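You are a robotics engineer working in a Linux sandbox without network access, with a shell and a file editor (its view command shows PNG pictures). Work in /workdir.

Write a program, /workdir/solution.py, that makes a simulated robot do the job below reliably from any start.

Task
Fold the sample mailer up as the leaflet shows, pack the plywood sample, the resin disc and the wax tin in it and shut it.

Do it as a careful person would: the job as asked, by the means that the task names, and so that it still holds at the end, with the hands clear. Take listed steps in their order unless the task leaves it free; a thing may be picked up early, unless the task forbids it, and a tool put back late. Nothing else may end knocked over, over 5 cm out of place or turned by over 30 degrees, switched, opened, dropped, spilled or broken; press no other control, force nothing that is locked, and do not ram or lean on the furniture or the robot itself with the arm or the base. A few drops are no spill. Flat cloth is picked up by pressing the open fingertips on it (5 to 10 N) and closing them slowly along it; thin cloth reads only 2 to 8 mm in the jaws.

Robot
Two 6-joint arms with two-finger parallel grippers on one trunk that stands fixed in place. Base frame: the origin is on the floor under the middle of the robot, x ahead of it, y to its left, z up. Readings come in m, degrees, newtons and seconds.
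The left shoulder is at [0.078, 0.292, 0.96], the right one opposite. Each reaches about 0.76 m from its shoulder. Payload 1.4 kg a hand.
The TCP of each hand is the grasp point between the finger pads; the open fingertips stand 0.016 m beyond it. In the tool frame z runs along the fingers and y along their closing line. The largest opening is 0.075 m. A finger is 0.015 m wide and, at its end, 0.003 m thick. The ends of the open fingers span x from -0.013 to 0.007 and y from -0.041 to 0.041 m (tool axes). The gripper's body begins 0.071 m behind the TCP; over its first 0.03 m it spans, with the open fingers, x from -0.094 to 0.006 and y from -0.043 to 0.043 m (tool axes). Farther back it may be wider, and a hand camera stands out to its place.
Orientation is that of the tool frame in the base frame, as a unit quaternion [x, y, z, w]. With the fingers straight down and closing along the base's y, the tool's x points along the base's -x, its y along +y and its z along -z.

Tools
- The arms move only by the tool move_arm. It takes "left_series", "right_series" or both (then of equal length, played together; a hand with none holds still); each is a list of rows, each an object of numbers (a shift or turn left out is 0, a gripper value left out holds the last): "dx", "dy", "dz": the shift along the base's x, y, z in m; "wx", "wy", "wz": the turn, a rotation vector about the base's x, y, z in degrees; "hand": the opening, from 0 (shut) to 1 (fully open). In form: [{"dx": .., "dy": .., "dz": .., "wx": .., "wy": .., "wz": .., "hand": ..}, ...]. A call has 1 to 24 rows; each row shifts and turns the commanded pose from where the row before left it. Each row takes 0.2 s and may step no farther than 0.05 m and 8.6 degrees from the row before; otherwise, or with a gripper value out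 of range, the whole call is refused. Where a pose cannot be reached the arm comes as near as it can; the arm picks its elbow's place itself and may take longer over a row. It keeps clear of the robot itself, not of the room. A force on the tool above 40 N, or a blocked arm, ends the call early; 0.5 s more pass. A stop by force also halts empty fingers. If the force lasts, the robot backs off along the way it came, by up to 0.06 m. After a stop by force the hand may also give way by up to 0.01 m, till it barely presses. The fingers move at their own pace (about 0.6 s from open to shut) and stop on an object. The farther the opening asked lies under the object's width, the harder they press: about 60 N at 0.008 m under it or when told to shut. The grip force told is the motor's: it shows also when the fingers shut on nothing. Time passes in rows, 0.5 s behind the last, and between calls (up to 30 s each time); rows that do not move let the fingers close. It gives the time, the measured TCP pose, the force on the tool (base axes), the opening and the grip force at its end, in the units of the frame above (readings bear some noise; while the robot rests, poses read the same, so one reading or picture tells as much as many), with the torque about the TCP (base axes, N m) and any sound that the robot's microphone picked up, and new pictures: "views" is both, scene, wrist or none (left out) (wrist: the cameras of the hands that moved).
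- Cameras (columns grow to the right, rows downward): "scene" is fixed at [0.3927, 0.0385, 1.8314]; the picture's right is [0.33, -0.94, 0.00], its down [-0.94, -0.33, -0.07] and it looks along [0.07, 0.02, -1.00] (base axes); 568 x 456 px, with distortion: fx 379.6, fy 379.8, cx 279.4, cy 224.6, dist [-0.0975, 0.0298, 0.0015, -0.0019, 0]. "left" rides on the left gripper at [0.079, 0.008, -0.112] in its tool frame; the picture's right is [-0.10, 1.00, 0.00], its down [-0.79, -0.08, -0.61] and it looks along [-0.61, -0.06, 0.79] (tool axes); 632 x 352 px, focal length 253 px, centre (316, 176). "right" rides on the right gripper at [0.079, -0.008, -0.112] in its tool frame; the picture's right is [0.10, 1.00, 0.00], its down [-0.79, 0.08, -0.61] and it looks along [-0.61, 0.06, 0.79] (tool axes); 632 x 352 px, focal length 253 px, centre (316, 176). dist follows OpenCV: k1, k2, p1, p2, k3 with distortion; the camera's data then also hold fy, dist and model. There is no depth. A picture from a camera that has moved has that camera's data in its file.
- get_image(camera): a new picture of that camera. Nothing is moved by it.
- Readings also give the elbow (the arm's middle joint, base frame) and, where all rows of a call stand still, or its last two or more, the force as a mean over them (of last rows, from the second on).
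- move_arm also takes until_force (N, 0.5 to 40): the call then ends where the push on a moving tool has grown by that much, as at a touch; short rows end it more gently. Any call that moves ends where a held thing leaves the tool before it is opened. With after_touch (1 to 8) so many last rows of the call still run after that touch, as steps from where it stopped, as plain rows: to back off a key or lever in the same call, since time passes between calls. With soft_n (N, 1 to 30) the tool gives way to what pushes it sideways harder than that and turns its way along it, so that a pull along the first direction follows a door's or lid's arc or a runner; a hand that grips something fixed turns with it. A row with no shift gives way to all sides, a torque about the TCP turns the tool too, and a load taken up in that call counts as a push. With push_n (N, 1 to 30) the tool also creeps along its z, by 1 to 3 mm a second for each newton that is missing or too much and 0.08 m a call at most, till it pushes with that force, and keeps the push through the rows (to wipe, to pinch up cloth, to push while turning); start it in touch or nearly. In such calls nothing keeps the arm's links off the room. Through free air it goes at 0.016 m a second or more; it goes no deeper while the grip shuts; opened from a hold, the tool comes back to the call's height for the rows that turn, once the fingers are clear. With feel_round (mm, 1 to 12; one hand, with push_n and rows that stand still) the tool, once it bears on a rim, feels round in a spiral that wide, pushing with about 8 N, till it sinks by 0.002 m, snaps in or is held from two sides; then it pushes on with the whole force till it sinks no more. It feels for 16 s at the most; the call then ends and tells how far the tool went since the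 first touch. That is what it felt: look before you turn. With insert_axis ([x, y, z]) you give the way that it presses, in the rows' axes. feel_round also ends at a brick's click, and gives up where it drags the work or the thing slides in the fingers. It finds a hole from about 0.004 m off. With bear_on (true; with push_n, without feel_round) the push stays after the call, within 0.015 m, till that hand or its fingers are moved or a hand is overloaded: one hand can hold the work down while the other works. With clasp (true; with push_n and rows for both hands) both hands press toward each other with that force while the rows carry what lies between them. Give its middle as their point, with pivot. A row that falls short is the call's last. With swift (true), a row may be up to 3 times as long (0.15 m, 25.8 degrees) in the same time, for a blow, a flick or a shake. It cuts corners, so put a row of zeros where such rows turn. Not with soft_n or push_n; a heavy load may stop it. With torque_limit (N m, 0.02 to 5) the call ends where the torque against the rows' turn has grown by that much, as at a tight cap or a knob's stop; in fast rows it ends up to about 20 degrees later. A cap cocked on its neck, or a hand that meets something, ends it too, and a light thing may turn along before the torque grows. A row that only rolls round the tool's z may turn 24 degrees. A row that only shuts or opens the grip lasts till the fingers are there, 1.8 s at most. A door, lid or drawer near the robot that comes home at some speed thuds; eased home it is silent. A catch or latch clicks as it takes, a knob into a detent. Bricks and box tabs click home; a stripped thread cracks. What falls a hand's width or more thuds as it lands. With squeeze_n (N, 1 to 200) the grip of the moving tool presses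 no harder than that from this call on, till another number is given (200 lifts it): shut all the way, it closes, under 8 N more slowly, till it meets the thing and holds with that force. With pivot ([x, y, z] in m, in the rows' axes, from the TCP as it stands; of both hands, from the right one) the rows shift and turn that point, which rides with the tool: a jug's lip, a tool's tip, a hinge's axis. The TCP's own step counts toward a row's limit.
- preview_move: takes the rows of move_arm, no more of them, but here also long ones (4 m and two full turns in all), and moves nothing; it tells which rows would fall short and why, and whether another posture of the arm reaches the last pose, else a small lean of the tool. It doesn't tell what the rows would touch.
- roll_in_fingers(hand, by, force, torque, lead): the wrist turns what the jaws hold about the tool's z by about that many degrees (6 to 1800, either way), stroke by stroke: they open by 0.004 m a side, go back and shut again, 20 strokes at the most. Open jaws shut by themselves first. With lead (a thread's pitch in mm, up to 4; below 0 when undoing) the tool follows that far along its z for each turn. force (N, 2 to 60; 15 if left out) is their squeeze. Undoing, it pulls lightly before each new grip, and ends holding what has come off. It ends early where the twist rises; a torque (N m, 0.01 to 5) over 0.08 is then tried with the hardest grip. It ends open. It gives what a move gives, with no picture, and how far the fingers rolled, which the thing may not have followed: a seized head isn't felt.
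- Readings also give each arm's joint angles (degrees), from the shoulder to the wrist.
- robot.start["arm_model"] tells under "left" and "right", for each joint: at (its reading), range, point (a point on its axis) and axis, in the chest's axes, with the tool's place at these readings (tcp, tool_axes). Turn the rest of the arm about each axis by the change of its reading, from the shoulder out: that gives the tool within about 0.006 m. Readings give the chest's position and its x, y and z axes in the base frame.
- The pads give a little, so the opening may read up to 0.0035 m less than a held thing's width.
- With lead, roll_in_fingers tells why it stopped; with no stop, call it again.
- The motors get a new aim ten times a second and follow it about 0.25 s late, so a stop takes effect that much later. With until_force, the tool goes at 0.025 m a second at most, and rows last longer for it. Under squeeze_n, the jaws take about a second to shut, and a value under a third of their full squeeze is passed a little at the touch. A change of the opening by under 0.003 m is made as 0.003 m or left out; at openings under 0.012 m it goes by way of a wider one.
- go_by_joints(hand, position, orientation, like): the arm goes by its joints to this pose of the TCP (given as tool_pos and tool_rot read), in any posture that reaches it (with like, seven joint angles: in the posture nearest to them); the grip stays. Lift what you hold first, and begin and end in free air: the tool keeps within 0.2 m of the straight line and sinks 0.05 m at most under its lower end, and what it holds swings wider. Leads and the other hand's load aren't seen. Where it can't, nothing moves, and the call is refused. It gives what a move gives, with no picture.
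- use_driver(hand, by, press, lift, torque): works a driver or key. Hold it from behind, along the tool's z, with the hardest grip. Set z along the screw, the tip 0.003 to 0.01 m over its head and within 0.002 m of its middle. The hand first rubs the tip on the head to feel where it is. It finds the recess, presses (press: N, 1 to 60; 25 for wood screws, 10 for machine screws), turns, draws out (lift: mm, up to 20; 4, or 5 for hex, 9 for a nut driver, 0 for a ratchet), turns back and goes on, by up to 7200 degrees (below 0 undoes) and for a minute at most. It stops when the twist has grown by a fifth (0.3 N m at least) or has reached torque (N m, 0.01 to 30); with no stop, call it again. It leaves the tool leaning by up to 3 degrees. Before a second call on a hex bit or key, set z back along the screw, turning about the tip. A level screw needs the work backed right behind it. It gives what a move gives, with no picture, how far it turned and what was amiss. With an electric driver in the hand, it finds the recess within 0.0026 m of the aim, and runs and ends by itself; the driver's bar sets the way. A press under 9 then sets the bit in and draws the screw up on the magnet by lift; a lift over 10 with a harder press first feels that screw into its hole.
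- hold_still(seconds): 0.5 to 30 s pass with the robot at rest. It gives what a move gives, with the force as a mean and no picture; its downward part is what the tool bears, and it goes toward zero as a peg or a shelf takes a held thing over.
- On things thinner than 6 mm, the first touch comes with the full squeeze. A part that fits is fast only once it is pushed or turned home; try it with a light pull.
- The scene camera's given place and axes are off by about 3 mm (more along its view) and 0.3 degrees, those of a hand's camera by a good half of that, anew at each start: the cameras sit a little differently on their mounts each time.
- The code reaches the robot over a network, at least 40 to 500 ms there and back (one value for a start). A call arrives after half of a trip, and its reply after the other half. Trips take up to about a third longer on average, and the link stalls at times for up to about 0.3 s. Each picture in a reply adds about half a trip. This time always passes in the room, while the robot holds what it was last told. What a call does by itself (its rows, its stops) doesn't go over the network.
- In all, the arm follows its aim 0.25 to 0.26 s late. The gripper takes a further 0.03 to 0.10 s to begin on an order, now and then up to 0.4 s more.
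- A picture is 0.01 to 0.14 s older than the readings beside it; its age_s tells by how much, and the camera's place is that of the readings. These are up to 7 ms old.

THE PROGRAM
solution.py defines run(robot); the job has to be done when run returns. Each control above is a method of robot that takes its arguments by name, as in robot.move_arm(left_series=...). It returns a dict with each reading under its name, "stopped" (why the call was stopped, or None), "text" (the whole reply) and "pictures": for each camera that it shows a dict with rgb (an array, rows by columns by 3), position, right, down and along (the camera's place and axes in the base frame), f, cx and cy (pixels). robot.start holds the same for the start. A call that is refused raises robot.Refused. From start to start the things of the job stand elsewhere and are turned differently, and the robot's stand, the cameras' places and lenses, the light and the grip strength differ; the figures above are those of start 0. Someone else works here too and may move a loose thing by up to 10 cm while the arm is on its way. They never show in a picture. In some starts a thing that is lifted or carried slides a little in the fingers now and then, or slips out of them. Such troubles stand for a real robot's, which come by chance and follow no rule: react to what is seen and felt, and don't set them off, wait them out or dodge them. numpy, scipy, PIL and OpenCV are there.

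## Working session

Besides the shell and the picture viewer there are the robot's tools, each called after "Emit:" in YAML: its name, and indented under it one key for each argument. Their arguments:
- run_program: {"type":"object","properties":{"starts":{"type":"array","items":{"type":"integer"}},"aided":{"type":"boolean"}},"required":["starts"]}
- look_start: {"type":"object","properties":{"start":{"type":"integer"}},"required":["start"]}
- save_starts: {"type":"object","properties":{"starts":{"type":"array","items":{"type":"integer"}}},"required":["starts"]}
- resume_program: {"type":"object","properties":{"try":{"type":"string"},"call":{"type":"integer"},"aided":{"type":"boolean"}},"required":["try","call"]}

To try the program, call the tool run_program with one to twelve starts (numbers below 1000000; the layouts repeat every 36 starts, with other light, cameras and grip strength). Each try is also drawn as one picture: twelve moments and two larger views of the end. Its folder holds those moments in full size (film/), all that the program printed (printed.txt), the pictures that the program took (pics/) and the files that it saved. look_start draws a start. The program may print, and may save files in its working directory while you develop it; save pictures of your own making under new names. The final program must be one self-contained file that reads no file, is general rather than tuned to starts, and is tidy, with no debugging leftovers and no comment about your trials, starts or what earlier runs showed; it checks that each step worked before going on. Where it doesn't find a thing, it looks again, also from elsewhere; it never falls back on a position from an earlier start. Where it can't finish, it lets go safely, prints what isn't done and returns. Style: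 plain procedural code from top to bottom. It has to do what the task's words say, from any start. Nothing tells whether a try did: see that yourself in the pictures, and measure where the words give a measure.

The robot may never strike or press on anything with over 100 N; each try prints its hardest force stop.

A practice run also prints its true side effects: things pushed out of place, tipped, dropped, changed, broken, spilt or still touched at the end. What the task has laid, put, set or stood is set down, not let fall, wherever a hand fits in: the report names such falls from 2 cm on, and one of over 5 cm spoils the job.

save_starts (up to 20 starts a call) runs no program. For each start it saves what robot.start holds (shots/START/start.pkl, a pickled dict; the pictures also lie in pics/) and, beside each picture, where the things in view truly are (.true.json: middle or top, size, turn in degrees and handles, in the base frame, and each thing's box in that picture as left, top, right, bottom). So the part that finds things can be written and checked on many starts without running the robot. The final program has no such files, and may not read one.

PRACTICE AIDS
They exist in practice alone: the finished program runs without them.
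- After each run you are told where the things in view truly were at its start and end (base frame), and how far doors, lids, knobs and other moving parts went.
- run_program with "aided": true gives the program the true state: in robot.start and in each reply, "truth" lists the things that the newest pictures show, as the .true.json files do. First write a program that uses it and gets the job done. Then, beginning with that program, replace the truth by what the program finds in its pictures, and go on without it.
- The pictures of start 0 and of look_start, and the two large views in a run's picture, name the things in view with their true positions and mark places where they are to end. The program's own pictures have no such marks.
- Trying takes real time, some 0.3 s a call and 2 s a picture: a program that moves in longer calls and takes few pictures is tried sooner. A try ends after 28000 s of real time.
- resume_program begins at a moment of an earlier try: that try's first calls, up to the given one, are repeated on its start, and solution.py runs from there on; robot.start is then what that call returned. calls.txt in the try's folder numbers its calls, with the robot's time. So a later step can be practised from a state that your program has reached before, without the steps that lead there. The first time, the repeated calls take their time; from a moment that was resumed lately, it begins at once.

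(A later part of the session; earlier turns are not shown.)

```bash
cd /workdir && cat src/g_pack.py src/h_shut.py src/y_main.py src/z_debug.py
```

```text
# ---------------------------------------------------------------- packing

PLACE_IN_BOX = {PLY: (53, 0), DISC: (-53, 19), TIN: (-7, -10)}
TRAIL = 3.0


def in_box(place):
    """A place on the table, with its yaw, in the mailer's frame."""
    r, origin = mailer_frame()
    return np.array([*(r.T @ ([*place[:2], TABLE] - origin))[:2], wrap(2 * (place[2] - S["x"][POSE][2])) / 2])


def look_in_box(hand, items):
    """Looks into the box from its end, and notes where these items lie in it, as far as they are seen there."""
    travel(hand, at(hand, (50, -38, 110), held(180, 17, -90), 75), 110)
    may_have_slid(2, 1)
    look(hand)
    view = shoot(hand)
    for item in items:
        score, place = find_in_box(item, view)
        say(f'in box {item} {score:.2f} {in_box(place)}')
        if score > 0.45 and (abs(in_box(place)[:2]) < (80, 35)).all():
            S["packed"][item] = in_box(place)
    things()
    go(hand, at(hand, (190, -45, 110), held(130, 20, -45), 70))


def place_for(item):
    """The place in the box, near the usual one, where the item and the fingers keep clear of what lies there."""
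    half = SIZE[item][0] / 2
    outline = np.vstack([footprint(item, 0), [[s * (half + 8), y] for s in (1, -1) for y in (-10, 8)]])
    others = [np.float32(footprint(other, yaw) + [x, y]) for other, (x, y, yaw) in S["packed"].items()]

    def merit(place):
        room = [-cv2.pointPolygonTest(other, tuple(point), True) for other in others for point in outline + place]
        return min([5, *room]) - 0.04 * np.linalg.norm(place - np.array(PLACE_IN_BOX[item]))

    ys = [y for y in range(-13, 20) if SIZE[item][1] / 2 - 37 <= y <= 41 - SIZE[item][1] / 2]
    return max([PLACE_IN_BOX[item], *[(x, y) for x in range(-55, 56, 2) for y in ys[::2]]], key=merit)


def slide_in_fingers(item):
    """How far ahead of the fingertips the item sits. The disc is seen too nearly edge on for that."""
    hand = HAND_FOR[item]
    if item == DISC:
        return 0.0
    tip = true_arm(hand)[0] + true_arm(hand)[1] @ TIP
    score, place = find_item(item, shoot(hand), tip, 24, tip_height(hand) - S["grasp height"])
    ahead = (in_box(place) - in_box(tip))[1]
    say(f'in hand {item} {score:.2f} {ahead:.1f}', hand)
    return ahead if score > 0.4 and abs(ahead) > 5 else 0.0


def put_in(item):
    """Carries the item in the hand into the box and sets it down there; False if that does not work out."""
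    hand, lean, low = HAND_FOR[item], PACKING_LEAN[item], S["grasp height"]
    beside, tool, _ = at(hand, (300, -18, 0), tilted(0, lean))
    carry(item, beside + tool @ TIP, tool)
    go(hand, at(hand, (185, -18, low + 29), tilted(0, lean)))
    may_have_slid(2, 1)
    look(hand)
    ahead = slide_in_fingers(item)
    things()
    if not holds(item) or abs(ahead) > 14:
        return False
    x, y = np.array(place_for(item)) * [-SIDE[hand], 1] - [TRAIL, ahead]
    tool = tilted(-np.sign(x) * np.interp(abs(x), [30, 50], [0, 11]), lean)
    go(hand, at(hand, (160, -18, low + 79), tool), at(hand, (x, -12, low + 79), tool))
    for shift in (0, 4, -4, 7):
        go(hand, at(hand, (x + shift, y, low + 69), tool))
        if not holds(item):
            return False
        follow(hand, [at(hand, (x + shift, y, low + z), tool) for z in (49, 29, 17, 9)], speed=70)
        say(f'lowered at {x + shift:.0f} {y:.0f}', hand)
        if tip_of(hand)[2] < low + 14:
            break
    else:
        go(hand, at(hand, (x, y, low + 69), tool), at(hand, (x, -12, low + 79), tool),
           at(hand, (185, -18, low + 79), tool))
        return False
    release(item, 6)
    say('released', hand)
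    (x, y, _), opening = tip_of(hand), aimed(hand)[2]
    go(hand, at(hand, (x, y, 45), tool, opening), at(hand, (x, y - 4, 90), tool, opening), speed=90)
    go(hand, at(hand, (max(x, 30), -35, 110), tilted(0, 25), opening))
    return True


def pack(item):
    hand = HAND_FOR[item]
    for _ in range(6):
        if pick(item, [PACKING_LEAN[item]]) is None:
            park(item)
            continue
        if not put_in(item) and holds(item):
            beside, tool, _ = at(hand, (300, -18, 0), tilted(0, PACKING_LEAN[item]))
            if set_down(item, [*(beside + tool @ TIP)[:2], S["x"][POSE][2]], tool):
                continue
        go(hand, (*aimed(hand)[:2], SIZE[item][0] + 6), squeeze_n=200)
        S["carried"] = None
        look_in_box(hand, [*S["packed"], item])
        if item in S["packed"]:
            del S["items"][item]
            go(hand, aside(hand), speed=250)
            return
        search_items([item])
    raise Trouble(f"the {item} cannot be packed")


# ---------------------------------------------------------------- shutting

SHUT_HEIGHT = 63.0


def fold_wing(hand):
    """Sweeps a wing forward with one finger, till the jaws can pinch it against the lid."""
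    tool = held(180, 55, 0)
    r, shift = panel_frames(folds())["lid"]
    _, lid, z = r @ [0, 156, CARD / 2] + shift

    def front_pad(x, y):
        return at(hand, (x, lid + y, z), tool, max(0, 14 - y), 1)

    go(hand, at(hand, (175, 20, 130), held(160, 50, 0)), at(hand, (160, lid + 30, z), held(165, 55, 0)), front_pad(117, 30))
    say('behind', hand, finger=1)
    follow(hand, [front_pad(*place) for place in ((117, -5), (113, -22), (102, -34), (86, -39), (70, -36), (60, -28))])
    go(hand, at(hand, (58, lid - 4, z), tool, 42))
    go(hand, at(hand, (58, lid - 4, z), tool, 13))
    wait(3)
    say('pinched', hand)
    go(hand, at(hand, (58, lid - 4, z), tool, 42))
    go(hand, front_pad(66, -36), front_pad(110, -40), at(hand, (165, 0, 130), held(160, 50, 0), 54))
    expect({hand + " wing": 94}, 8)


def on_lid(panel, y, lid, flap, x=0.0, depth=0.0):
    """Where a point of the lid or the flap is at these angles; depth counts from the outer face inward."""
    r, shift = panel_frames({"back": np.interp(lid, [-6, 0, 9], [85, 89, 91]), "lid": lid, "flap": flap})[panel]
    return r @ [x, y, depth] + shift


def bend_flap(hand):
    """Grips the flap by its corner and turns it forward, while the lid is kept from coming along."""
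    def grip(lid, flap, opening=0.0, out=0.0):
        tip = on_lid("flap", 219 + 0.5 * out, lid, flap, 58 + 0.87 * out, CARD / 2)
        return at(hand, tip, turn([lid + flap - 2, 0, 0]) @ held(180, 58, 0), opening)

    lid, flap = folds()["lid"], folds()["flap"]
    go(hand, at(hand, (150, 20, 190), held(165, 50, 0), 40), grip(lid, flap, 40, 50), grip(lid, flap, 40))
    go(hand, grip(lid, flap))
    say('flap gripped', hand)
    follow(hand, [grip(*angles) for angles in ((-3, 20), (-7, 42), (-11, 62), (-14, 82)) if angles[1] > flap])
    wait(3)
    say('flap bent', hand)
    go(hand, grip(-12, 64), grip(-4, 48))
    go(hand, grip(-4, 48, 24))
    go(hand, grip(-4, 48, 24, 60))
    expect({"lid": -3, "flap": 47}, 6)


def shut_lid(hand):
    """Pinches the flap's crease, leads the flap in behind the front wall and presses; True if the lid goes home."""
    def tool(pitch):
        return turn([pitch, 0, 0]) @ held(180, 10, 0)

    def pinch(lid, flap, pitch, slack, gap=0.0):
        opening = min(52, 35 * sin(flap) / cos(lid - pitch) + 2 + slack) if flap > 90 else 52
        return at(hand, on_lid("flap", 194.3 + 35, lid, flap, 22, -gap), tool(pitch), opening, 1)

    def push(lid, pitch, opening):
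        return at(hand, on_lid("lid", 166, lid, 90, 22), tool(pitch), opening, -1)

    for _ in range(3):
        before, above = S["x"][POSE].copy(), shifted(pinch(folds()["lid"], folds()["flap"], 14, 0, 14), [0, 0, 22])
        go(hand, at(hand, (120, 60, 215), held(170, 35, -45), 52), above)
        may_have_slid(2, 1)
        look("scene", *HANDS)
        say('above flap'); est()
        if abs(S["x"][POSE] - before).max() < 10:
            break
    lid, flap = folds()["lid"], folds()["flap"]
    go(hand, pinch(lid, flap, 14, 0, 14))
    follow(hand, [pinch(*values) for values in (
        (lid, flap, 12, 0), (4, 62, 10, 0), (8, 82, 8, 0), (10, 100, 6, 12), (11, 114, 5, 7), (13, 126, 5, 0),
        (24, 126, 12, 0), (35, 126, 19, 0), (45, 126, 25, 0), (54, 126, 30, 0), (62, 124, 33, 0))], speed=80)
    go(hand, push(68, 15, 44), push(74, 0, 50), speed=80)
    say('in', hand)
    go(hand, push(82, 0, 50), push(88, 0, 50), speed=60)
    say('down', hand)
    for force in (15, 26):
        press(hand, force, 4)
        height = tip_of(hand, -1)[2]
        say('pressed', hand, finger=-1)
        if height < SHUT_HEIGHT:
            break
    wait(3)
    let_go(hand, 50)
    return height < SHUT_HEIGHT


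def fold_wings_and_flap():
    beside = ((165, -40, 130), held(160, 30, 0), 30)
    for holder, worker in (HANDS[::-1], HANDS):
        stand_by(left=beside, right=beside)
        grip_front(holder)
        for _ in range(3):
            fold_wing(worker)
            if check(worker + " wing", worker) > 85:
                break
        else:
            raise Trouble(f"the {worker} wing does not stay in")
        free_front(holder)
    for _ in range(3):
        stand_by(left=beside, right=beside)
        grip_front("left")
        bend_flap("right")
        free_front("left")
        go("left", at("left", (190, -40, 130), held(150, 30, 0), 60))
        if check("flap", *HANDS, slid=4) > 32:
            return
    raise Trouble("the flap does not stay bent")


def shut_box():
    for _ in range(3):
        home = shut_lid("right")
        expect({"lid": 91, "flap": 88, "back": 91} if home else {"lid": 73, "flap": 102, "back": 91}, 4)
        move(200, **{hand: way_to(hand, at(hand, (190, -20, 130), held(160, 30, 0), 60), 130) for hand in HANDS})
        may_have_slid(6, 3)
        look("scene", *HANDS, guesses=[{"lid": lid, "flap": flap} for lid in range(0, 81, 10) for flap in (45, 75)])
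        say('shut'); est()
        if home and folds()["lid"] > 82:
            return
    raise Trouble("the lid does not stay shut")


# ---------------------------------------------------------------- the job

def begin(robot):
    start_state()
    S.update(robot=robot, reply=robot.start, items={}, packed={}, locked=[], carried=None, clicks=0)
    S["sent"] = {hand: (*read_pose(hand), 75.0) for hand in HANDS}


def arrange():
    survey()
    note('edge', S['edge']); say('surveyed'); est(); things()
    for item in sorted(SIZE, key=lambda item: S["items"][item][0]):
        if abs(S["items"][item][1]) < 350:
            park(item)
    slide_blank()
    say('placed'); est(); things()


def pack_all():
    for item in SIZE:
        if item not in S["packed"]:
            pack(item)


def withdraw():
    """Lets go of whatever the hands hold, and takes them out of the way."""
    wait(0.5)
    S["sent"] = {hand: (*read_pose(hand), S["sent"][hand][2]) for hand in HANDS}
    item = S["carried"]
    if item and holds(item):
        hand, place = HAND_FOR[item], S["items"][item]
        heading, lean = grasp_for(item, place, (PACKING_LEAN[item], 15, 0)) or (0, 0)
        tool = held(heading, lean, heading + 180)
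        travel(hand, pose_at(place, 40, tool), 90)
        set_down(item, place, tool)
    for hand in HANDS:
        go(hand, (*aimed(hand)[:2], max(30, aimed(hand)[2])), squeeze_n=200)
        travel(hand, aside(hand), 130)


STAGES = [("laying out the blank", arrange),
          ("creasing the front and back walls", lambda: lift_walls("right", "left")),
          ("standing them up", lambda: stand_walls("right", "left")),
          ("folding in the left ears", lambda: fold_ears("left")),
          ("folding in the right ears", lambda: fold_ears("right")),
          ("locking the side walls", lock_sides),
          ("packing the samples", pack_all),
          ("folding the wings and the flap", fold_wings_and_flap),
          ("shutting the lid", shut_box)]


def attempt(step):
    """Runs a step; returns what went wrong, or None."""
    try:
        step()
    except (Trouble, S["robot"].Refused) as error:
        note('TROUBLE', error)
        return str(error)
    return None


def run(robot):
    begin(robot)
    for k, (_, stage) in enumerate(STAGES):
        note('== stage', k)
        trouble = attempt(stage)
        if trouble:
            attempt(withdraw)
            trouble = attempt(stage)
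        if trouble:
            attempt(withdraw)
            print(f"Stopped because {trouble}. Not done: {'; '.join(name for name, _ in STAGES[k:])}.")
            return
        checkpoint()
    attempt(withdraw)
    print("The mailer is folded, packed and shut.")
# ==== development only
import pickle, copy, time, os
np.set_printoptions(precision=1, suppress=True, linewidth=220)
LOG=[]; MOVES=[]; T0=time.time()
import builtins, traceback
_out=open('debug.txt','w')
def print(*a,**k):
    builtins.print(*a,file=_out,flush=True)
    if str(a[0]).startswith(('Stopped','The mailer')): builtins.print(*a)
SHORT={'front wall':'front','back wall':'back','lid':'lid','tuck flap':'flap'}
for _h in HANDS:
    SHORT.update({_h+' '+a:_h+' '+b for a,b in (('front ear','front ear'),('back ear','back ear'),('lid wing','wing'),('outer wall','outer'),('wall top','top'),('inner wall','inner'))})
def abbr(n): return ''.join(w[0] for w in n.split()).upper() if ' ' in n else n
def truth_of(r):
    T={k:t for k,(n,t) in S.get('T',{}).items() if n>S['n']-3}
    T.update({t['name']:t for t in (r.get('truth') or []) if t['name'] not in T or S.get('last',0)>=S['T'][t['name']][0]})
    return T,{SHORT[k[14:]]:t['now'] for k,t in T.items() if k[14:] in SHORT}
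def say(tag,*hands,**kw):
    r=S['reply']; T,A=truth_of(r); m=T.get('sample mailer')
    print(f"#{S.get('n',0)} {r['time']:.0f}s/{time.time()-T0:.0f} {tag}",*[f"{h[0].upper()} {tip_of(h,kw.get('finger',0))} F{np.array(r[h+'_force'])} o{r[h+'_opening']*1000:.0f}" for h in hands],
          ' '.join(f"{abbr(k)}={A[k]:.1f}" for k in CREASES if k in A and abs(A[k])>=0.3), (f"M{np.array(m['centre'])*1000} {m['yaw']:.0f} t{m['tilt']}" if m else ''),flush=True)
def est(tag=''):
    sd=np.sqrt(np.diag(S['cov']))[FOLDS]
    print('   est',tag,S['x'][POSE],' '.join(f"{abbr(k)}={a:.0f}~{s:.0f}" for (k,a),s in zip(folds().items(),sd) if abs(a)>=2),flush=True)
_take=take
def take(reply):
    S['n']=S['last']=S.get('n',0)+1
    extra=[x for x in reply['text'].split('\n') if x and not x.startswith(('left_','right_','time','chest','stops so far')) and 'joints allow' not in x]
    if any('as much as was asked' in x for x in extra): pass
    elif extra or reply['stopped']: print('   !!',S['n'],[x[:260] for x in extra] or reply['stopped'],flush=True)
    MOVES.append((S['n'],copy.deepcopy(S['sent']),{k:v for k,v in reply.items() if k!='pictures'},S['x'].copy()))
    return _take(reply)
_use=use_picture
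def use_picture(name,picture):
    before=(S['x'].copy(),S['cov'].copy(),dict(S['grey']))
    share=_use(name,picture)
    LOG.append(dict(n=S['n'],name=name,picture=picture,reply={k:v for k,v in S['reply'].items() if k!='pictures'},before=before,x=S['x'].copy(),share=share))
    if share<0.7: print('   pic',S['n'],name,round(share,2))
    return share
def note(*a): print('   ',*a,flush=True)
def merge(r):
    """keeps the newest truth of each thing"""
    if r.get('truth'):
        for t in r['truth']: S.setdefault('T',{})[t['name']]=(S['n'],t)
def photo(name):
    r=S['robot'].get_image(camera=name); S['n']=S.get('n',0)+1; merge(r)
    if 'click' in r['text']: print('   !! click in picture'); S['clicks']+=r['text'].count('click')
    return r['pictures'][name]
def shoot(name):
    picture=photo(name)
    LOG.append(dict(n=S['n'],name=name,picture=picture,reply={k:v for k,v in S['reply'].items() if k!='pictures'},x=S['x'].copy(),shot=True,grey=dict(S['grey'])))
    return view_of(name,picture)
def things():
    T=truth_of(S['reply'])[0]
    print('   true',*[f"{n[:3]} {np.array(T[n]['centre'])*1000} y{T[n]['yaw']:.0f} t{T[n].get('tilt')}" for n in SIZE if n in T],'| est',*[f"{n[:3]} {p}" for n,p in S['items'].items()],flush=True)
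def checkpoint():
    pickle.dump({k:v for k,v in S.items() if k!='robot'},open(f"state_{S['n']}.pkl",'wb')); print('   checkpoint',S['n'],flush=True)
def restore(robot,path):
    S.update(pickle.load(open(path,'rb'))); S['robot']=robot; S['reply']=dict(S['reply'],**{k:v for k,v in robot.start.items() if k!='pictures'}) if 'left_tool_pos' in robot.start else S['reply']
def aided_start(robot):
    start_state(); S.update(robot=robot,reply=robot.start,pictures={},n=0)
    S['sent']={h:(*read_pose(h),75.0) for h in HANDS}
    m=truth_of(robot.start)[0]['sample mailer']
    for j,v in enumerate([m['centre'][0]*1000,m['centre'][1]*1000,m['yaw']]): reset(j,v,0.6)
def snap(*names):
    for n in names: photo(n)
_run=run
def run(robot):
    try: experiment(robot)
    except Exception: print('Stopped by',traceback.format_exc()[-900:])
    finally: pickle.dump(LOG,open('log.pkl','wb')); pickle.dump(MOVES,open('moves.pkl','wb'))
def sync():
    """aided: take mailer pose and folds from the truth"""
    T,A=truth_of(S['reply']); m=T.get('sample mailer')
    if m:
        for j,v in enumerate([m['centre'][0]*1000,m['centre'][1]*1000,m['yaw']]): reset(j,v,0.6)
    expect(A,0.5)
def rewind(robot,run,state,n):
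    """state of an earlier checkpoint, with the commands and estimate of call n of that run"""
    restore(robot,f'/workdir/runs/{state}')
    m=[m for m in pickle.load(open(f'/workdir/runs/{run}/moves.pkl','rb')) if m[0]<=n][-1]
    S['sent'],S['x'],S['n']=m[1],m[3],n
    if 'left_tool_pos' not in robot.start or robot.start['time']==0: S['reply']=m[2]
def tab(hand,tag):
    A=truth_of(S['reply'])[1]; o,t,i=[A.get(hand+' '+k,np.nan) for k in('outer','top','inner')]; r=S['reply']
    print(f"#{S['n']} {tag} fr={A.get('front',np.nan):.1f} bk={A.get('back',np.nan):.1f} O={o:.1f} T={t:.1f} I={i:.1f} tab x={98.2+58*cos(o)+6.9*cos(o+t)+59.2*cos(o+t+i):.2f} z={1.3+58*sin(o)+6.9*sin(o+t)+59.2*sin(o+t+i):.2f} open {r[hand+'_opening']*1000:.1f} grip {r[hand+'_grip_force']:.0f} F{np.array(r[hand+'_force'])} tip {tip_of(hand)}",flush=True)
def full(hand,tag,cams=('scene','left','right')):
    A={}
    for c in cams: snap(c); A.update(truth_of(S['reply'])[1])
    o,t,i=[A.get(hand+' '+k,np.nan) for k in('outer','top','inner')]; r=S['reply']
    print(f"#{S['n']} {tag} O={o:.1f} T={t:.1f} I={i:.1f} x={98.2+58*cos(o)+6.9*cos(o+t)+59.2*cos(o+t+i):.1f} fr={A.get('front',np.nan):.1f} bk={A.get('back',np.nan):.1f}",*[f"| {h[0]} {tip_of(h)} F{np.array(r[h+'_force'])} o{r[h+'_opening']*1000:.1f} g{r[h+'_grip_force']:.0f}" for h in (hand,OTHER[hand])],flush=True)
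```

```bash
cd /workdir && cat src/b_see.py src/d_find.py
```

```text
# ---------------------------------------------------------------- seeing
# One state vector, with its covariance, holds the mailer's pose and creases, the offsets of each arm's joints, the
# errors of the cameras' mounts, and the play that is new in each picture. Every picture refines it.

POSE = slice(0, 3)
FOLDS = slice(3, 19)
OFFSETS = {"left": slice(19, 25), "right": slice(25, 31)}
MOUNT = {"left": slice(31, 37), "right": slice(37, 43), "scene": slice(43, 49)}
PLAY = slice(49, 55)


def start_state():
    spread = np.zeros(55)
    spread[POSE], spread[FOLDS], spread[PLAY] = (10, 10, 3), 0.3, (0.3, 0.3, 0.3, 0.6, 0.6, 0.6)
    spread[MOUNT["scene"]] = 0.3, 0.3, 0.3, 3, 3, 4
    for hand in HANDS:
        spread[OFFSETS[hand]] = 0.5, 0.5, 0.7, 2, 2, 2.5
        spread[MOUNT[hand]] = 0.2, 0.2, 0.2, 1.6, 1.6, 1.6
    S.update(x=np.zeros(55), cov=np.diag(spread ** 2), grey={}, sighted=set())


def folds():
    return dict(zip(CREASES, S["x"][FOLDS]))


def reset(index, value, spread):
    S["x"][index] = value
    S["cov"][index, :] = S["cov"][:, index] = 0
    S["cov"][index, index] = spread ** 2


def expect(angles, spread):
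    """Says where creases should stand now, and how sure that is."""
    for name, angle in angles.items():
        reset(FOLDS.start + CREASES.index(name), angle, spread)


def may_have_slid(distance, angle):
    S["cov"][POSE, POSE] += np.diag([distance, distance, angle]) ** 2


def mailer_frame():
    x, y, yaw = S["x"][POSE]
    return turn([0, 0, yaw]), np.array([x, y, TABLE])


def joints(hand):
    return np.delete(np.array(S["reply"][hand + "_joint angles"], float), 2)


def read_pose(hand):
    reply = S["reply"]
    return np.array(reply[hand + "_tool_pos"]) * 1000, Rotation.from_quat(reply[hand + "_tool_rot"]).as_matrix()


def true_arm(hand):
    """The arm as it truly stands: its reading, put right by the joints' offsets."""
    position, tool = read_pose(hand)
    plain, plain_tool, _, _ = forward(hand, joints(hand))
    true, true_tool, points, axes = forward(hand, joints(hand) + S["x"][OFFSETS[hand]])
    return position + true - plain, true_tool @ plain_tool.T @ tool, points, axes


def camera(name, picture):
    """Where the camera truly is, and the twists (state index, axis, point) by which the state moves it."""
    axes = np.array([picture["right"], picture["down"], picture["along"]], float).T
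    place, mount, twists = np.array(picture["position"]) * 1000, S["x"][MOUNT[name]], []
    if name in HANDS:
        position, tool = read_pose(name)
        true, true_tool, points, joint_axes = true_arm(name)
        play = S["x"][PLAY]
        r = turn(play[:3]) @ true_tool @ tool.T
        place, axes = true + play[3:] + r @ (place - position), r @ axes
        twists += [(OFFSETS[name].start + j, joint_axes[j], points[j]) for j in range(6)]
        twists += [(PLAY.start + j, np.eye(3)[j % 3], true if j < 3 else None) for j in range(6)]
    twists += [(MOUNT[name].start + j, axes[:, j % 3], place if j < 3 else None) for j in range(6)]
    return {"place": place + axes @ mount[3:], "axes": axes @ turn(mount[:3]), "twists": twists,
            "f": np.array([picture["f"], picture.get("fy", picture["f"])]),
            "centre": np.array([picture["cx"], picture["cy"]]), "dist": picture.get("dist"),
            "shape": picture["rgb"].shape[:2]}


def project(cam, points):
    local = (points - cam["place"]) @ cam["axes"]
    flat = local[..., :2] / np.maximum(local[..., 2:], 5.0)
    if cam["dist"] is not None:
        k1, k2, p1, p2, k3 = cam["dist"]
        x, y = flat[..., 0], flat[..., 1]
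        r2 = np.minimum(x * x + y * y, 1.6)
        gain = 1 + k1 * r2 + k2 * r2 ** 2 + k3 * r2 ** 3
        flat = np.stack([x * gain + 2 * p1 * x * y + p2 * (r2 + 2 * x * x),
                         y * gain + p1 * (r2 + 2 * y * y) + 2 * p2 * x * y], -1)
    return flat * cam["f"] + cam["centre"]


def sample(image, pixels):
    pixels = np.clip(pixels, -9000, 9000).astype(np.float32)
    return cv2.remap(image, pixels[..., 0], pixels[..., 1], cv2.INTER_LINEAR, borderValue=np.nan)


def paint(mask, cam, points, convex=True):
    """Fills the picture of a polygon, or of a convex body, as far as it lies before the camera."""
    depth = (points - cam["place"]) @ cam["axes"][:, 2] - 10
    kept = []
    for i in range(len(points)):
        if depth[i] >= 0:
            kept.append(points[i])
        for j in range(i) if convex else [(i + 1) % len(points)]:
            if depth[i] * depth[j] < 0:
                kept.append(points[i] + (points[j] - points[i]) * depth[i] / (depth[i] - depth[j]))
    if len(kept) > 2:
        pixels = np.round(np.clip(project(cam, np.array(kept)), -20000, 20000) * 4).astype(np.int32)
        cv2.fillPoly(mask, [cv2.convexHull(pixels) if convex else pixels], 1, shift=2)


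def robot_mask(name, cam):
    """The pixels that the robot's own arms may cover."""
    mask = np.zeros(cam["shape"], np.uint8)
    ball = np.array([[x, y, z] for x in (-1, 0, 1) for y in (-1, 0, 1) for z in (-1, 0, 1) if (x + y + z) % 2], float)
    ball /= np.linalg.norm(ball, axis=1)[:, None]
    for hand in HANDS:
        position, tool, points, axes = true_arm(hand)
        for piece in hand_hulls(S["reply"][hand + "_opening"] * 1000):
            paint(mask, cam, position + (piece + (hand != name) * 3 * np.sign(piece - piece.mean(0))) @ tool.T)
        if hand != name:
            rods = [(points[1], points[2], 55), (points[2], points[3], 55), (points[3], points[4], 70),
                    (points[4], position + tool @ [-44, 0, -110], 50),
                    (points[4], points[4] + 65 * SIDE[hand] * axes[4], 48),
                    (position + tool @ [0, 0, -125], position + tool @ [85, 0, -118], 22)]
            for a, b, radius in rods:
                paint(mask, cam, np.vstack([a + radius * ball, b + radius * ball]))
    if name in HANDS:
        mask[255:, 170:470] = 1
    else:
        paint(mask, cam, np.array([[x, y, z] for x in (-130, 168) for y in (-400, 400) for z in (850, 920)], float))
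    return cv2.dilate(mask, np.ones((9, 9) if name in HANDS else (3, 3))) > 0


def view_of(name, picture):
    """A picture's camera and its logarithmic colours, NaN behind the robot."""
    cam = camera(name, picture)
    logs = np.log(cv2.GaussianBlur(picture["rgb"].astype(np.float32), (0, 0), 0.7) + 2)
    logs[robot_mask(name, cam)] = np.nan
    return {"name": name, "cam": cam, "logs": logs}


def from_above(view, xs, ys, height=0.0):
    """The view's colours on a level grid: rows along x, columns along y."""
    points = np.stack([*np.meshgrid(xs, ys, indexing="ij"), np.full((len(xs), len(ys)), TABLE + height)], -1)
    logs = sample(view["logs"], project(view["cam"], points))
    logs[(points - view["cam"]["place"]) @ view["cam"]["axes"][:, 2] < 25] = np.nan
    return logs


def hues(view, logs):
    """How much redder than blue, and greener than red, these colours are than the table: the same in shade."""
    if view["name"] not in S["grey"]:
        table = from_above(view, np.arange(360, 550, 4), np.arange(-440, 440, 4)).reshape(-1, 3)
        table = table[table.min(1) > 3.4] @ np.array([[1, -1], [0, 1], [-1, 0]])
        if len(table) < 300:
            return np.zeros((2, *logs.shape[:-1]), np.float32) * np.nan
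        S["grey"][view["name"]] = np.median(table[abs(table[:, 0] - np.percentile(table[:, 0], 15)) < 0.13], 0)
    red, green = S["grey"][view["name"]].astype(np.float32)
    return logs[..., 0] - logs[..., 2] - red, logs[..., 1] - logs[..., 0] - green


def card_map(view, logs):
    """1 on card, 0 on the grey table, NaN behind the robot."""
    card = np.clip(hues(view, logs)[0] / 0.38, 0, 1)
    card[logs.max(-1) < 3] = 0
    return card


def silhouette(cam, angles):
    """The pixels that the mailer covers with its creases at these angles, and the panels' frames."""
    r, origin = mailer_frame()
    frames = [(r @ a, r @ b + origin) for a, b in panel_frames(angles).values()]
    mask = np.zeros(cam["shape"], np.uint8)
    for (a, b), (_, _, _, corners) in zip(frames, PANELS.values()):
        for face in (-CARD / 2, CARD / 2):
            paint(mask, cam, (corners + [0, 0, face]) @ a.T + b, convex=False)
    return mask, frames


def outline(cam):
    """The points of the mailer's outline in this view: places, pixels, outward directions, sample numbers."""
    mask, frames = silhouette(cam, folds())
    turns, shifts = np.array([a for a, _ in frames])[EDGE_PANEL], np.array([b for _, b in frames])[EDGE_PANEL]
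    points = np.einsum("nij,nj->ni", turns, EDGE) + shifts
    outward, face = np.einsum("nij,nj->ni", turns, EDGE_NORMAL), turns[:, :, 2]
    pixels = project(cam, points)
    along = project(cam, points + np.cross(face, outward)) - pixels
    stride = np.linalg.norm(along, axis=1) + 1e-9
    normals = np.c_[along[:, 1], -along[:, 0]] / stride[:, None]
    normals *= np.sign(((project(cam, points + outward) - pixels) * normals).sum(1))[:, None]
    points = points + face * CARD / 2 * np.sign(((project(cam, points + face) - pixels) * normals).sum(1))[:, None]
    pixels = project(cam, points)
    beyond = sample(mask.astype(np.float32), pixels[:, None] + normals[:, None] * np.array([2.5, 5])[:, None])
    seen = np.flatnonzero((beyond.max(1) < 0.3) & ((points - cam["place"]) @ cam["axes"][:, 2] > 25) & (stride > 0.1))
    return points[seen], pixels[seen], normals[seen], seen


def slopes(cam, points, pixels, normals, seen):
    """How far each outline point moves along its direction, in pixels, for each element of the state."""
    gradient = np.stack([((project(cam, points + 0.1 * e) - pixels) * normals).sum(1) / 0.1 for e in np.eye(3)], 1)
    r, origin = mailer_frame()
    frames = panel_frames(folds())
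    table = np.zeros((len(points), len(S["x"])))
    table[:, :2] = gradient[:, :2]
    table[:, 2] = np.radians(np.cross(points - origin, gradient)[:, 2])
    for k, name in enumerate(CREASES):
        (a, b), (_, point, axis, _) = frames[name], PANELS[name]
        lever = points - origin - r @ (a @ point + b)
        table[:, FOLDS.start + k] = np.radians(np.cross(lever, gradient) @ (r @ a @ axis)) * CARRIED[k, seen]
    for index, axis, point in cam["twists"]:
        table[:, index] = -(gradient @ axis if point is None else np.radians(np.cross(points - point, gradient) @ axis))
    return table


def find_edges(card, pixels, normals, reach):
    """The nearest step from card to no card along each direction, within reach: its distance and strength."""
    steps = np.arange(-reach.max() - 2, reach.max() + 2.1, 0.5)
    profile = sample(card, pixels[:, None] + steps[None, :, None] * normals[:, None])
    drop, steps = np.nan_to_num(profile[:, :-8] - profile[:, 8:]), steps[4:-4]
    best = (drop * (abs(steps) <= reach[:, None]) * (1 - 0.3 * abs(steps) / reach[:, None])).argmax(1)
    strength = drop[np.arange(len(best)), best] * (abs(steps[best]) <= reach)
    weight = np.clip(drop - 0.6 * strength[:, None], 0, 1) * (abs(np.arange(len(steps)) - best[:, None]) < 7)
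    return (weight * steps).sum(1) / (weight.sum(1) + 1e-9), strength


def refine(name, picture, card, prior, reaches):
    """Fits the state to the picture's edges. Returns the information matrix and the matched share and count."""
    inverse_cov = np.linalg.inv(S["cov"])
    information, share, count = inverse_cov, 0.0, 0
    for limit in reaches:
        cam = camera(name, picture)
        points, pixels, normals, seen = outline(cam)
        if len(seen) < 8:
            return inverse_cov, 0.0, 0
        table = slopes(cam, points, pixels, normals, seen)
        reach = np.clip(2.5 * np.sqrt(((table @ S["cov"]) * table).sum(1)) + 2, 3, limit)
        gap, strength = find_edges(card, pixels, normals, reach)
        found, step = strength > 0.35, np.zeros(len(prior))
        for _ in range(4):
            weight = found * 0.3 / (1 + ((gap - table @ step) / np.maximum(0.8, reach / 4)) ** 2)
            information = inverse_cov + table.T @ (table * weight[:, None])
            step = np.linalg.solve(information, table.T @ (weight * gap) + inverse_cov @ (prior - S["x"]))
        S["x"] = S["x"] + step
        visible = np.isfinite(sample(card, pixels[:, None] + normals[:, None] * np.array([-3, 3])[:, None]).sum(1))
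        count = int((found & (abs(gap - table @ step) < 1.8)).sum())
        share = count / max(1, visible.sum())
    return information, share, count


def rough_aim(name, picture, card):
    """A first guess at a wrist's offsets, from a search for the turn that puts card inside the outline."""
    cam = camera(name, picture)
    points, pixels, normals, seen = outline(cam)
    table = slopes(cam, points, pixels, normals, seen)[:, OFFSETS[name]][:, 3:]
    guesses = np.stack(np.meshgrid(*[np.arange(-7, 7.1, 1.0)] * 3), -1).reshape(-1, 3)
    moved = pixels + (guesses @ table.T)[..., None] * normals
    score = np.nansum(sample(card, moved - 6 * normals) - sample(card, moved + 6 * normals), 1)
    S["x"][OFFSETS[name]][3:] += guesses[np.argmax(score - 0.2 * (guesses ** 2).sum(1))]


def sight_fingers(hand, picture):
    """Finds how the camera sits on its mount, from where the open fingers show in its picture."""
    dark = -np.log(cv2.GaussianBlur(picture["rgb"].astype(np.float32).mean(2), (0, 0), 0.6) + 8)
    position, tool, _, _ = true_arm(hand)
    shift = S["x"][MOUNT[hand]][3:]
    for reach in (10.0, 7.0, 4.0, 3.0, 2.0):
        cam, points, normals = camera(hand, picture), [], []
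        for side in (1, -1):
            corners = position + (FINGER_END + [0, S["reply"][hand + "_opening"] * 500, 0]) * [1, side, 1] @ tool.T
            pixels = project(cam, corners)
            ring = cv2.convexHull(pixels.astype(np.float32), returnPoints=False)[:, 0]
            for i, j in zip(ring, np.roll(ring, -1)):
                run, length = pixels[j] - pixels[i], np.linalg.norm(pixels[j] - pixels[i])
                count = max(1, int(length / 3)) if min(i, j) < 4 else 0
                points += [corners[i] + (corners[j] - corners[i]) * (k + 0.5) / count for k in range(count)]
                normals += [np.array([run[1], -run[0]]) / length] * count
        points, normals = np.array(points), np.array(normals)
        pixels = project(cam, points)
        table = np.stack([((project(cam, points - axis) - pixels) * normals).sum(1) for axis in cam["axes"].T], 1)
        gap, strength = find_edges(dark, pixels, normals, np.full(len(points), reach))
        weight = (strength > 0.15) / (1 + (gap / (reach / 2)) ** 2)
        shift += np.linalg.solve(table.T @ (table * weight[:, None]) + 0.2 * np.eye(3),
                                 table.T @ (weight * gap) - 0.2 * shift)
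    for j in range(3):
        reset(MOUNT[hand].start + 3 + j, shift[j], 0.5 if weight.mean() > 0.5 else 1.6)


def use_picture(name, picture):
    """Refines the state from one picture; says which share of the outline in view lay where it should."""
    first = name in HANDS and name not in S["sighted"]
    for j, spread in enumerate((0.3, 0.3, 0.3, 0.6, 0.6, 0.6)):
        reset(PLAY.start + j, 0.0, spread)
    if first:
        sight_fingers(name, picture)
    view = view_of(name, picture)
    card, prior = card_map(view, view["logs"]), S["x"].copy()
    if first:
        rough_aim(name, picture, card)
    information, share, count = refine(name, picture, card, prior, (24, 18, 13, 9, 6, 4, 3, 3))
    if share < 0.5 or count < 20:
        S["x"] = prior
        return 0.0
    S["cov"] = np.linalg.inv(information)
    S["sighted"].add(name)
    return share


def best_guess(pictures, guesses):
    """The one of these sets of angles that covers far more card and less table than the present ones do, if any."""
    scores = np.zeros(len(guesses) + 1)
    for name, picture in pictures.items():
        view = view_of(name, picture)
        cam = view["cam"]
        area = min(np.linalg.norm(cam["place"] - mailer_frame()[1]) / cam["f"][0], 1.5) ** 2
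        evidence = area * np.nan_to_num(2 * card_map(view, view["logs"]) - 1)
        scores += [evidence[silhouette(cam, {**folds(), **guess})[0] > 0].sum() for guess in [{}, *guesses]]
    if scores.max() > scores[0] + 350:
        note('guess', guesses[scores[1:].argmax()], round(scores.max() - scores[0]))
        return guesses[scores[1:].argmax()]
    return None


def belief():
    return {"x": S["x"].copy(), "cov": S["cov"].copy()}


def use_pictures(pictures, guesses):
    """Refines the state from several pictures; says which share of the outline was matched in the first."""
    before = belief()
    shares = [use_picture(name, picture) for name, picture in pictures.items()]
    guess = guesses and best_guess(pictures, guesses)
    if guess:
        S.update(before)
        expect(guess, 6)
        shares = [use_picture(name, picture) for name, picture in pictures.items()]
    return shares[0]


def photo(name):
    reply = S["robot"].get_image(camera=name)
    S["clicks"] += reply["text"].count("click")
    return reply["pictures"][name]


def shoot(name):
    return view_of(name, photo(name))


def look(*names, guesses=()):
    """Takes new pictures and refines the state from them; returns the share of outline matched in the first.

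    guesses are the ways in which creases may stand if the last step went wrong. A mailer that is not where it
    was is sought all over the table."""
    pictures, before = {name: photo(name) for name in names}, belief()
    share = use_pictures(pictures, guesses)
    if names[0] != "scene" and share < 0.6:
        S.update(before)
        may_have_slid(6, 2)
        return look("scene", *names, guesses=guesses)
    if names[0] == "scene" and share < 0.8:
        near = belief()
        S.update(before)
        if find_mailer(view_of("scene", pictures["scene"])) > 0.3:
            anew = use_pictures(pictures, guesses)
            note('sought', S["x"][POSE], round(anew, 2), 'near', near["x"][POSE], round(share, 2))
            if anew > max(0.8, share + 0.1):
                return anew
        S.update(near)
    return share


# ---------------------------------------------------------------- finding things on the table

PLY, DISC, TIN = "plywood sample", "resin disc", "wax tin"
SIZE = {PLY: (45, 70), DISC: (44, 44), TIN: (48, 48)}
HEIGHT = {PLY: 18, DISC: 16, TIN: 18}
CELL = 4.0
XS, YS = np.arange(0, 930, CELL), np.arange(-660, 661, CELL)


def filled(shape, polygons):
    """A mask of polygons that are given in rows and columns."""
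    mask = np.zeros(shape, np.uint8)
    for polygon in polygons:
        cv2.fillPoly(mask, [np.round(polygon[:, 1::-1] * 8).astype(np.int32)], 1, shift=3)
    return mask


def shadow_of_mailer(cam, yaw, height=0.0):
    """The mailer's panels as the camera sees them against a level plane, counted from the mailer's origin."""
    origin, r = mailer_frame()[1], turn([0, 0, yaw])
    eye, polygons = cam["place"] - origin, []
    for (a, b), (_, _, _, corners) in zip(panel_frames(folds()).values(), PANELS.values()):
        points = (corners @ a.T + b) @ r.T
        polygons.append(eye + (points - eye) * (eye[2] - height) / np.maximum(eye[2] - points[:, 2:], 15))
    return polygons


def find_mailer(view):
    """Searches the whole table for the mailer's outline and sets its pose; returns how well it fits, up to 1."""
    logs = from_above(view, XS, YS)
    evidence = np.nan_to_num(2 * card_map(view, logs) - 1)
    evidence[(XS < S.get("edge", 0))[:, None] | np.zeros(len(YS), bool)] = 0
    evidence, best = np.pad(evidence, 70), (-1.0,)
    for yaw in range(-180, 180, 4):
        inside = filled((141, 141), [polygon / CELL + 70 for polygon in shadow_of_mailer(view["cam"], yaw)])
        ring = cv2.dilate(inside, np.ones((11, 11))) - inside
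        score = cv2.matchTemplate(evidence, np.float32(inside / inside.sum() - ring / ring.sum()), cv2.TM_CCORR) / 2
        i, j = np.unravel_index(score.argmax(), score.shape)
        best = max(best, (score[i, j], XS[i], YS[j], yaw))
    for index, spread in enumerate((6, 6, 3)):
        reset(index, best[1 + index], spread)
    return best[0]


def find_table_edge(views):
    """The x of the table's front edge: where the table's grey gives way to the floor and the robot's base."""
    xs, ys, votes = np.arange(130, 420, 2.0), np.arange(-440, 441, CELL), 0
    for view in views:
        logs = from_above(view, xs, ys)
        red = hues(view, logs)[0]
        grey = abs(red) < 0.11
        level = np.median(logs[..., 1][grey & (xs > 330)[:, None]])
        votes += np.where(grey & (abs(logs[..., 1] - level) < 0.45), 1, np.where(red < 0.32, -1, 0)).sum(1)
    return xs[np.cumsum(votes).argmin()]


def find_leaflet(view):
    """A mask of the table where the leaflet stands."""
    logs = from_above(view, XS, YS)
    red, far = hues(view, logs)[0], (XS > 500)[:, None]
    level = np.median(logs[..., 1][(abs(red) < 0.11) & (abs(XS - 480) < 90)[:, None] & (abs(YS) < 400)])
    white = cv2.morphologyEx(np.uint8(far & (logs[..., 1] > level + 0.3) & (red < 0.25)), cv2.MORPH_OPEN,
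                             np.ones((3, 3)))
    count, labels, stats, _ = cv2.connectedComponentsWithStats(cv2.dilate(white, np.ones((5, 5))))
    if count < 2 or stats[1:, 4].max() < 600:
        return np.zeros(white.shape, np.uint8)
    cells = np.argwhere((labels == 1 + stats[1:, 4].argmax()) & (white > 0))
    return filled(white.shape, [cv2.convexHull(cells.astype(np.int32))[:, 0].astype(float)])


def footprint(item, yaw):
    """The item's outline about its middle."""
    width, length = SIZE[item]
    if item == PLY:
        points = np.array([[-1, -1], [1, -1], [1, 1], [-1, 1]]) * [width / 2, length / 2]
    else:
        points = np.array([[cos(a), sin(a)] for a in range(0, 360, 15)]) * width / 2
    return points @ turn([0, 0, yaw])[:2, :2].T


def free_room(without=()):
    """For each cell of the table, the distance to the leaflet or the nearest sample."""
    taken = S["leaflet"] | filled(S["leaflet"].shape, [(footprint(item, yaw) + [x - XS[0], y - YS[0]]) / CELL
                                                       for item, (x, y, yaw) in S["items"].items()
                                                       if item not in without])
    return np.minimum(cv2.distanceTransform(1 - taken, cv2.DIST_L2, 5), 500) * CELL


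def room_at(room, places):
    """The free room at places that are given as complex numbers."""
    return room[np.clip(np.round((places.real - XS[0]) / CELL).astype(int), 0, len(XS) - 1),
                np.clip(np.round((places.imag - YS[0]) / CELL).astype(int), 0, len(YS) - 1)]


def item_map(item, view, xs, ys, height):
    """On a level grid, 1 where the colour is the item's, else 0, and NaN behind the robot."""
    logs = from_above(view, xs, ys, height)
    red, green = hues(view, logs)
    if item == TIN:
        return np.clip((green - 0.15) / 0.3, 0, 1) * (logs[..., 1] > 3.3)
    if item == DISC:
        return np.clip((-green - 0.26) / 0.15, 0, 1) * (red > 0.5) * (logs[..., 0] > 3.6)
    corner, step = mailer_frame()[1] - [xs[0], ys[0], 0], xs[1] - xs[0]
    card = filled(red.shape, [(polygon + corner) / step
                              for polygon in shadow_of_mailer(view["cam"], S["x"][POSE][2], height)])
    card = cv2.dilate(card, np.ones((int(4 / step) * 2 + 1,) * 2)) > 0
    wood = np.where(card, (red + green - 0.255) / 0.05, (red - 0.12) / 0.15)
    return np.clip(wood, 0, 1) * (green > -0.36) * (red > 0.12) * (logs[..., 0] > 3.4)


def fit_item(item, view, near, reach, step, level, hidden):
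    """The best match of an item's outline within reach of a place: its score, up to 1, and its x, y and yaw."""
    half, middle = int(66 / step), level + HEIGHT[item] / 2
    xs, ys = (np.arange(centre - reach - 66, centre + reach + 66.5, step) for centre in near[:2])
    evidence = np.nan_to_num(item_map(item, view, xs, ys, middle), nan=hidden).astype(np.float32)
    eye, best = view["cam"]["place"] - [*near[:2], TABLE], (-1.0,)
    places = xs[:, None] + 1j * ys
    usable = ((room_at(free_room(SIZE), places) > 15) & (places.real > S["edge"])
              & (abs(places - 60 - 300j * np.sign(ys)) < 730))
    for yaw in [0] if item != PLY else np.arange(-90, 90, 6) if hidden == 0 else near[2] + np.arange(-8, 9):
        rims = [eye[:2] + (footprint(item, yaw) - eye[:2]) * (eye[2] - middle) / max(eye[2] - z, 20)
                for z in (level, level + HEIGHT[item])]
        hull = cv2.convexHull(np.float32(np.vstack(rims)))[:, 0]
        inside = filled((2 * half + 1,) * 2, [hull * (1 - step / 50) / step + half])
        ring = cv2.dilate(inside, cv2.getStructuringElement(cv2.MORPH_ELLIPSE, (int(9 / step) * 2 + 1,) * 2)) - inside
        score = cv2.matchTemplate(evidence, np.float32(inside / inside.sum() - ring / ring.sum()), cv2.TM_CCORR)
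        score *= usable[half:-half, half:-half]
        i, j = np.unravel_index(score.argmax(), score.shape)
        best = max(best, (score[i, j], xs[i + half], ys[j + half], yaw))
    return best[0], np.array(best[1:], float)


def find_item(item, view, near=(440, 0), reach=560, level=0.0):
    """Where an item lies in this view: how well it fits, up to 1, and its x, y and yaw."""
    score, place = fit_item(item, view, near, reach, 3.0, level, 0.0)
    return score, fit_item(item, view, place, 12, 1.0, level, 0.5)[1]


def find_in_box(item, view):
    """As find_item, on the box's floor. That has the plywood's hue, so the plywood is found by its light top."""
    origin = mailer_frame()[1]
    if item != PLY:
        return find_item(item, view, origin, 75, CARD)
    xs, ys = origin[0] + np.arange(-80, 81), origin[1] + np.arange(-125, 126)
    light = from_above(view, xs, ys, CARD + HEIGHT[PLY])[..., 1]
    light, best = np.nan_to_num(light, nan=np.nanmedian(light)), (-1.0,)
    for yaw in S["x"][POSE][2] + np.arange(-30, 31, 3):
        top = filled((101, 101), [footprint(PLY, yaw) + 50])
        rim, ring = top - cv2.erode(top, np.ones((7, 7))), cv2.dilate(top, np.ones((7, 7))) - top
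        score = cv2.matchTemplate(light, np.float32(rim / rim.sum() - ring / ring.sum()), cv2.TM_CCORR)
        i, j = np.unravel_index(score.argmax(), score.shape)
        best = max(best, (score[i, j], xs[i + 50], ys[j + 50], yaw))
    return 1.5 * best[0], np.array(best[1:])
```

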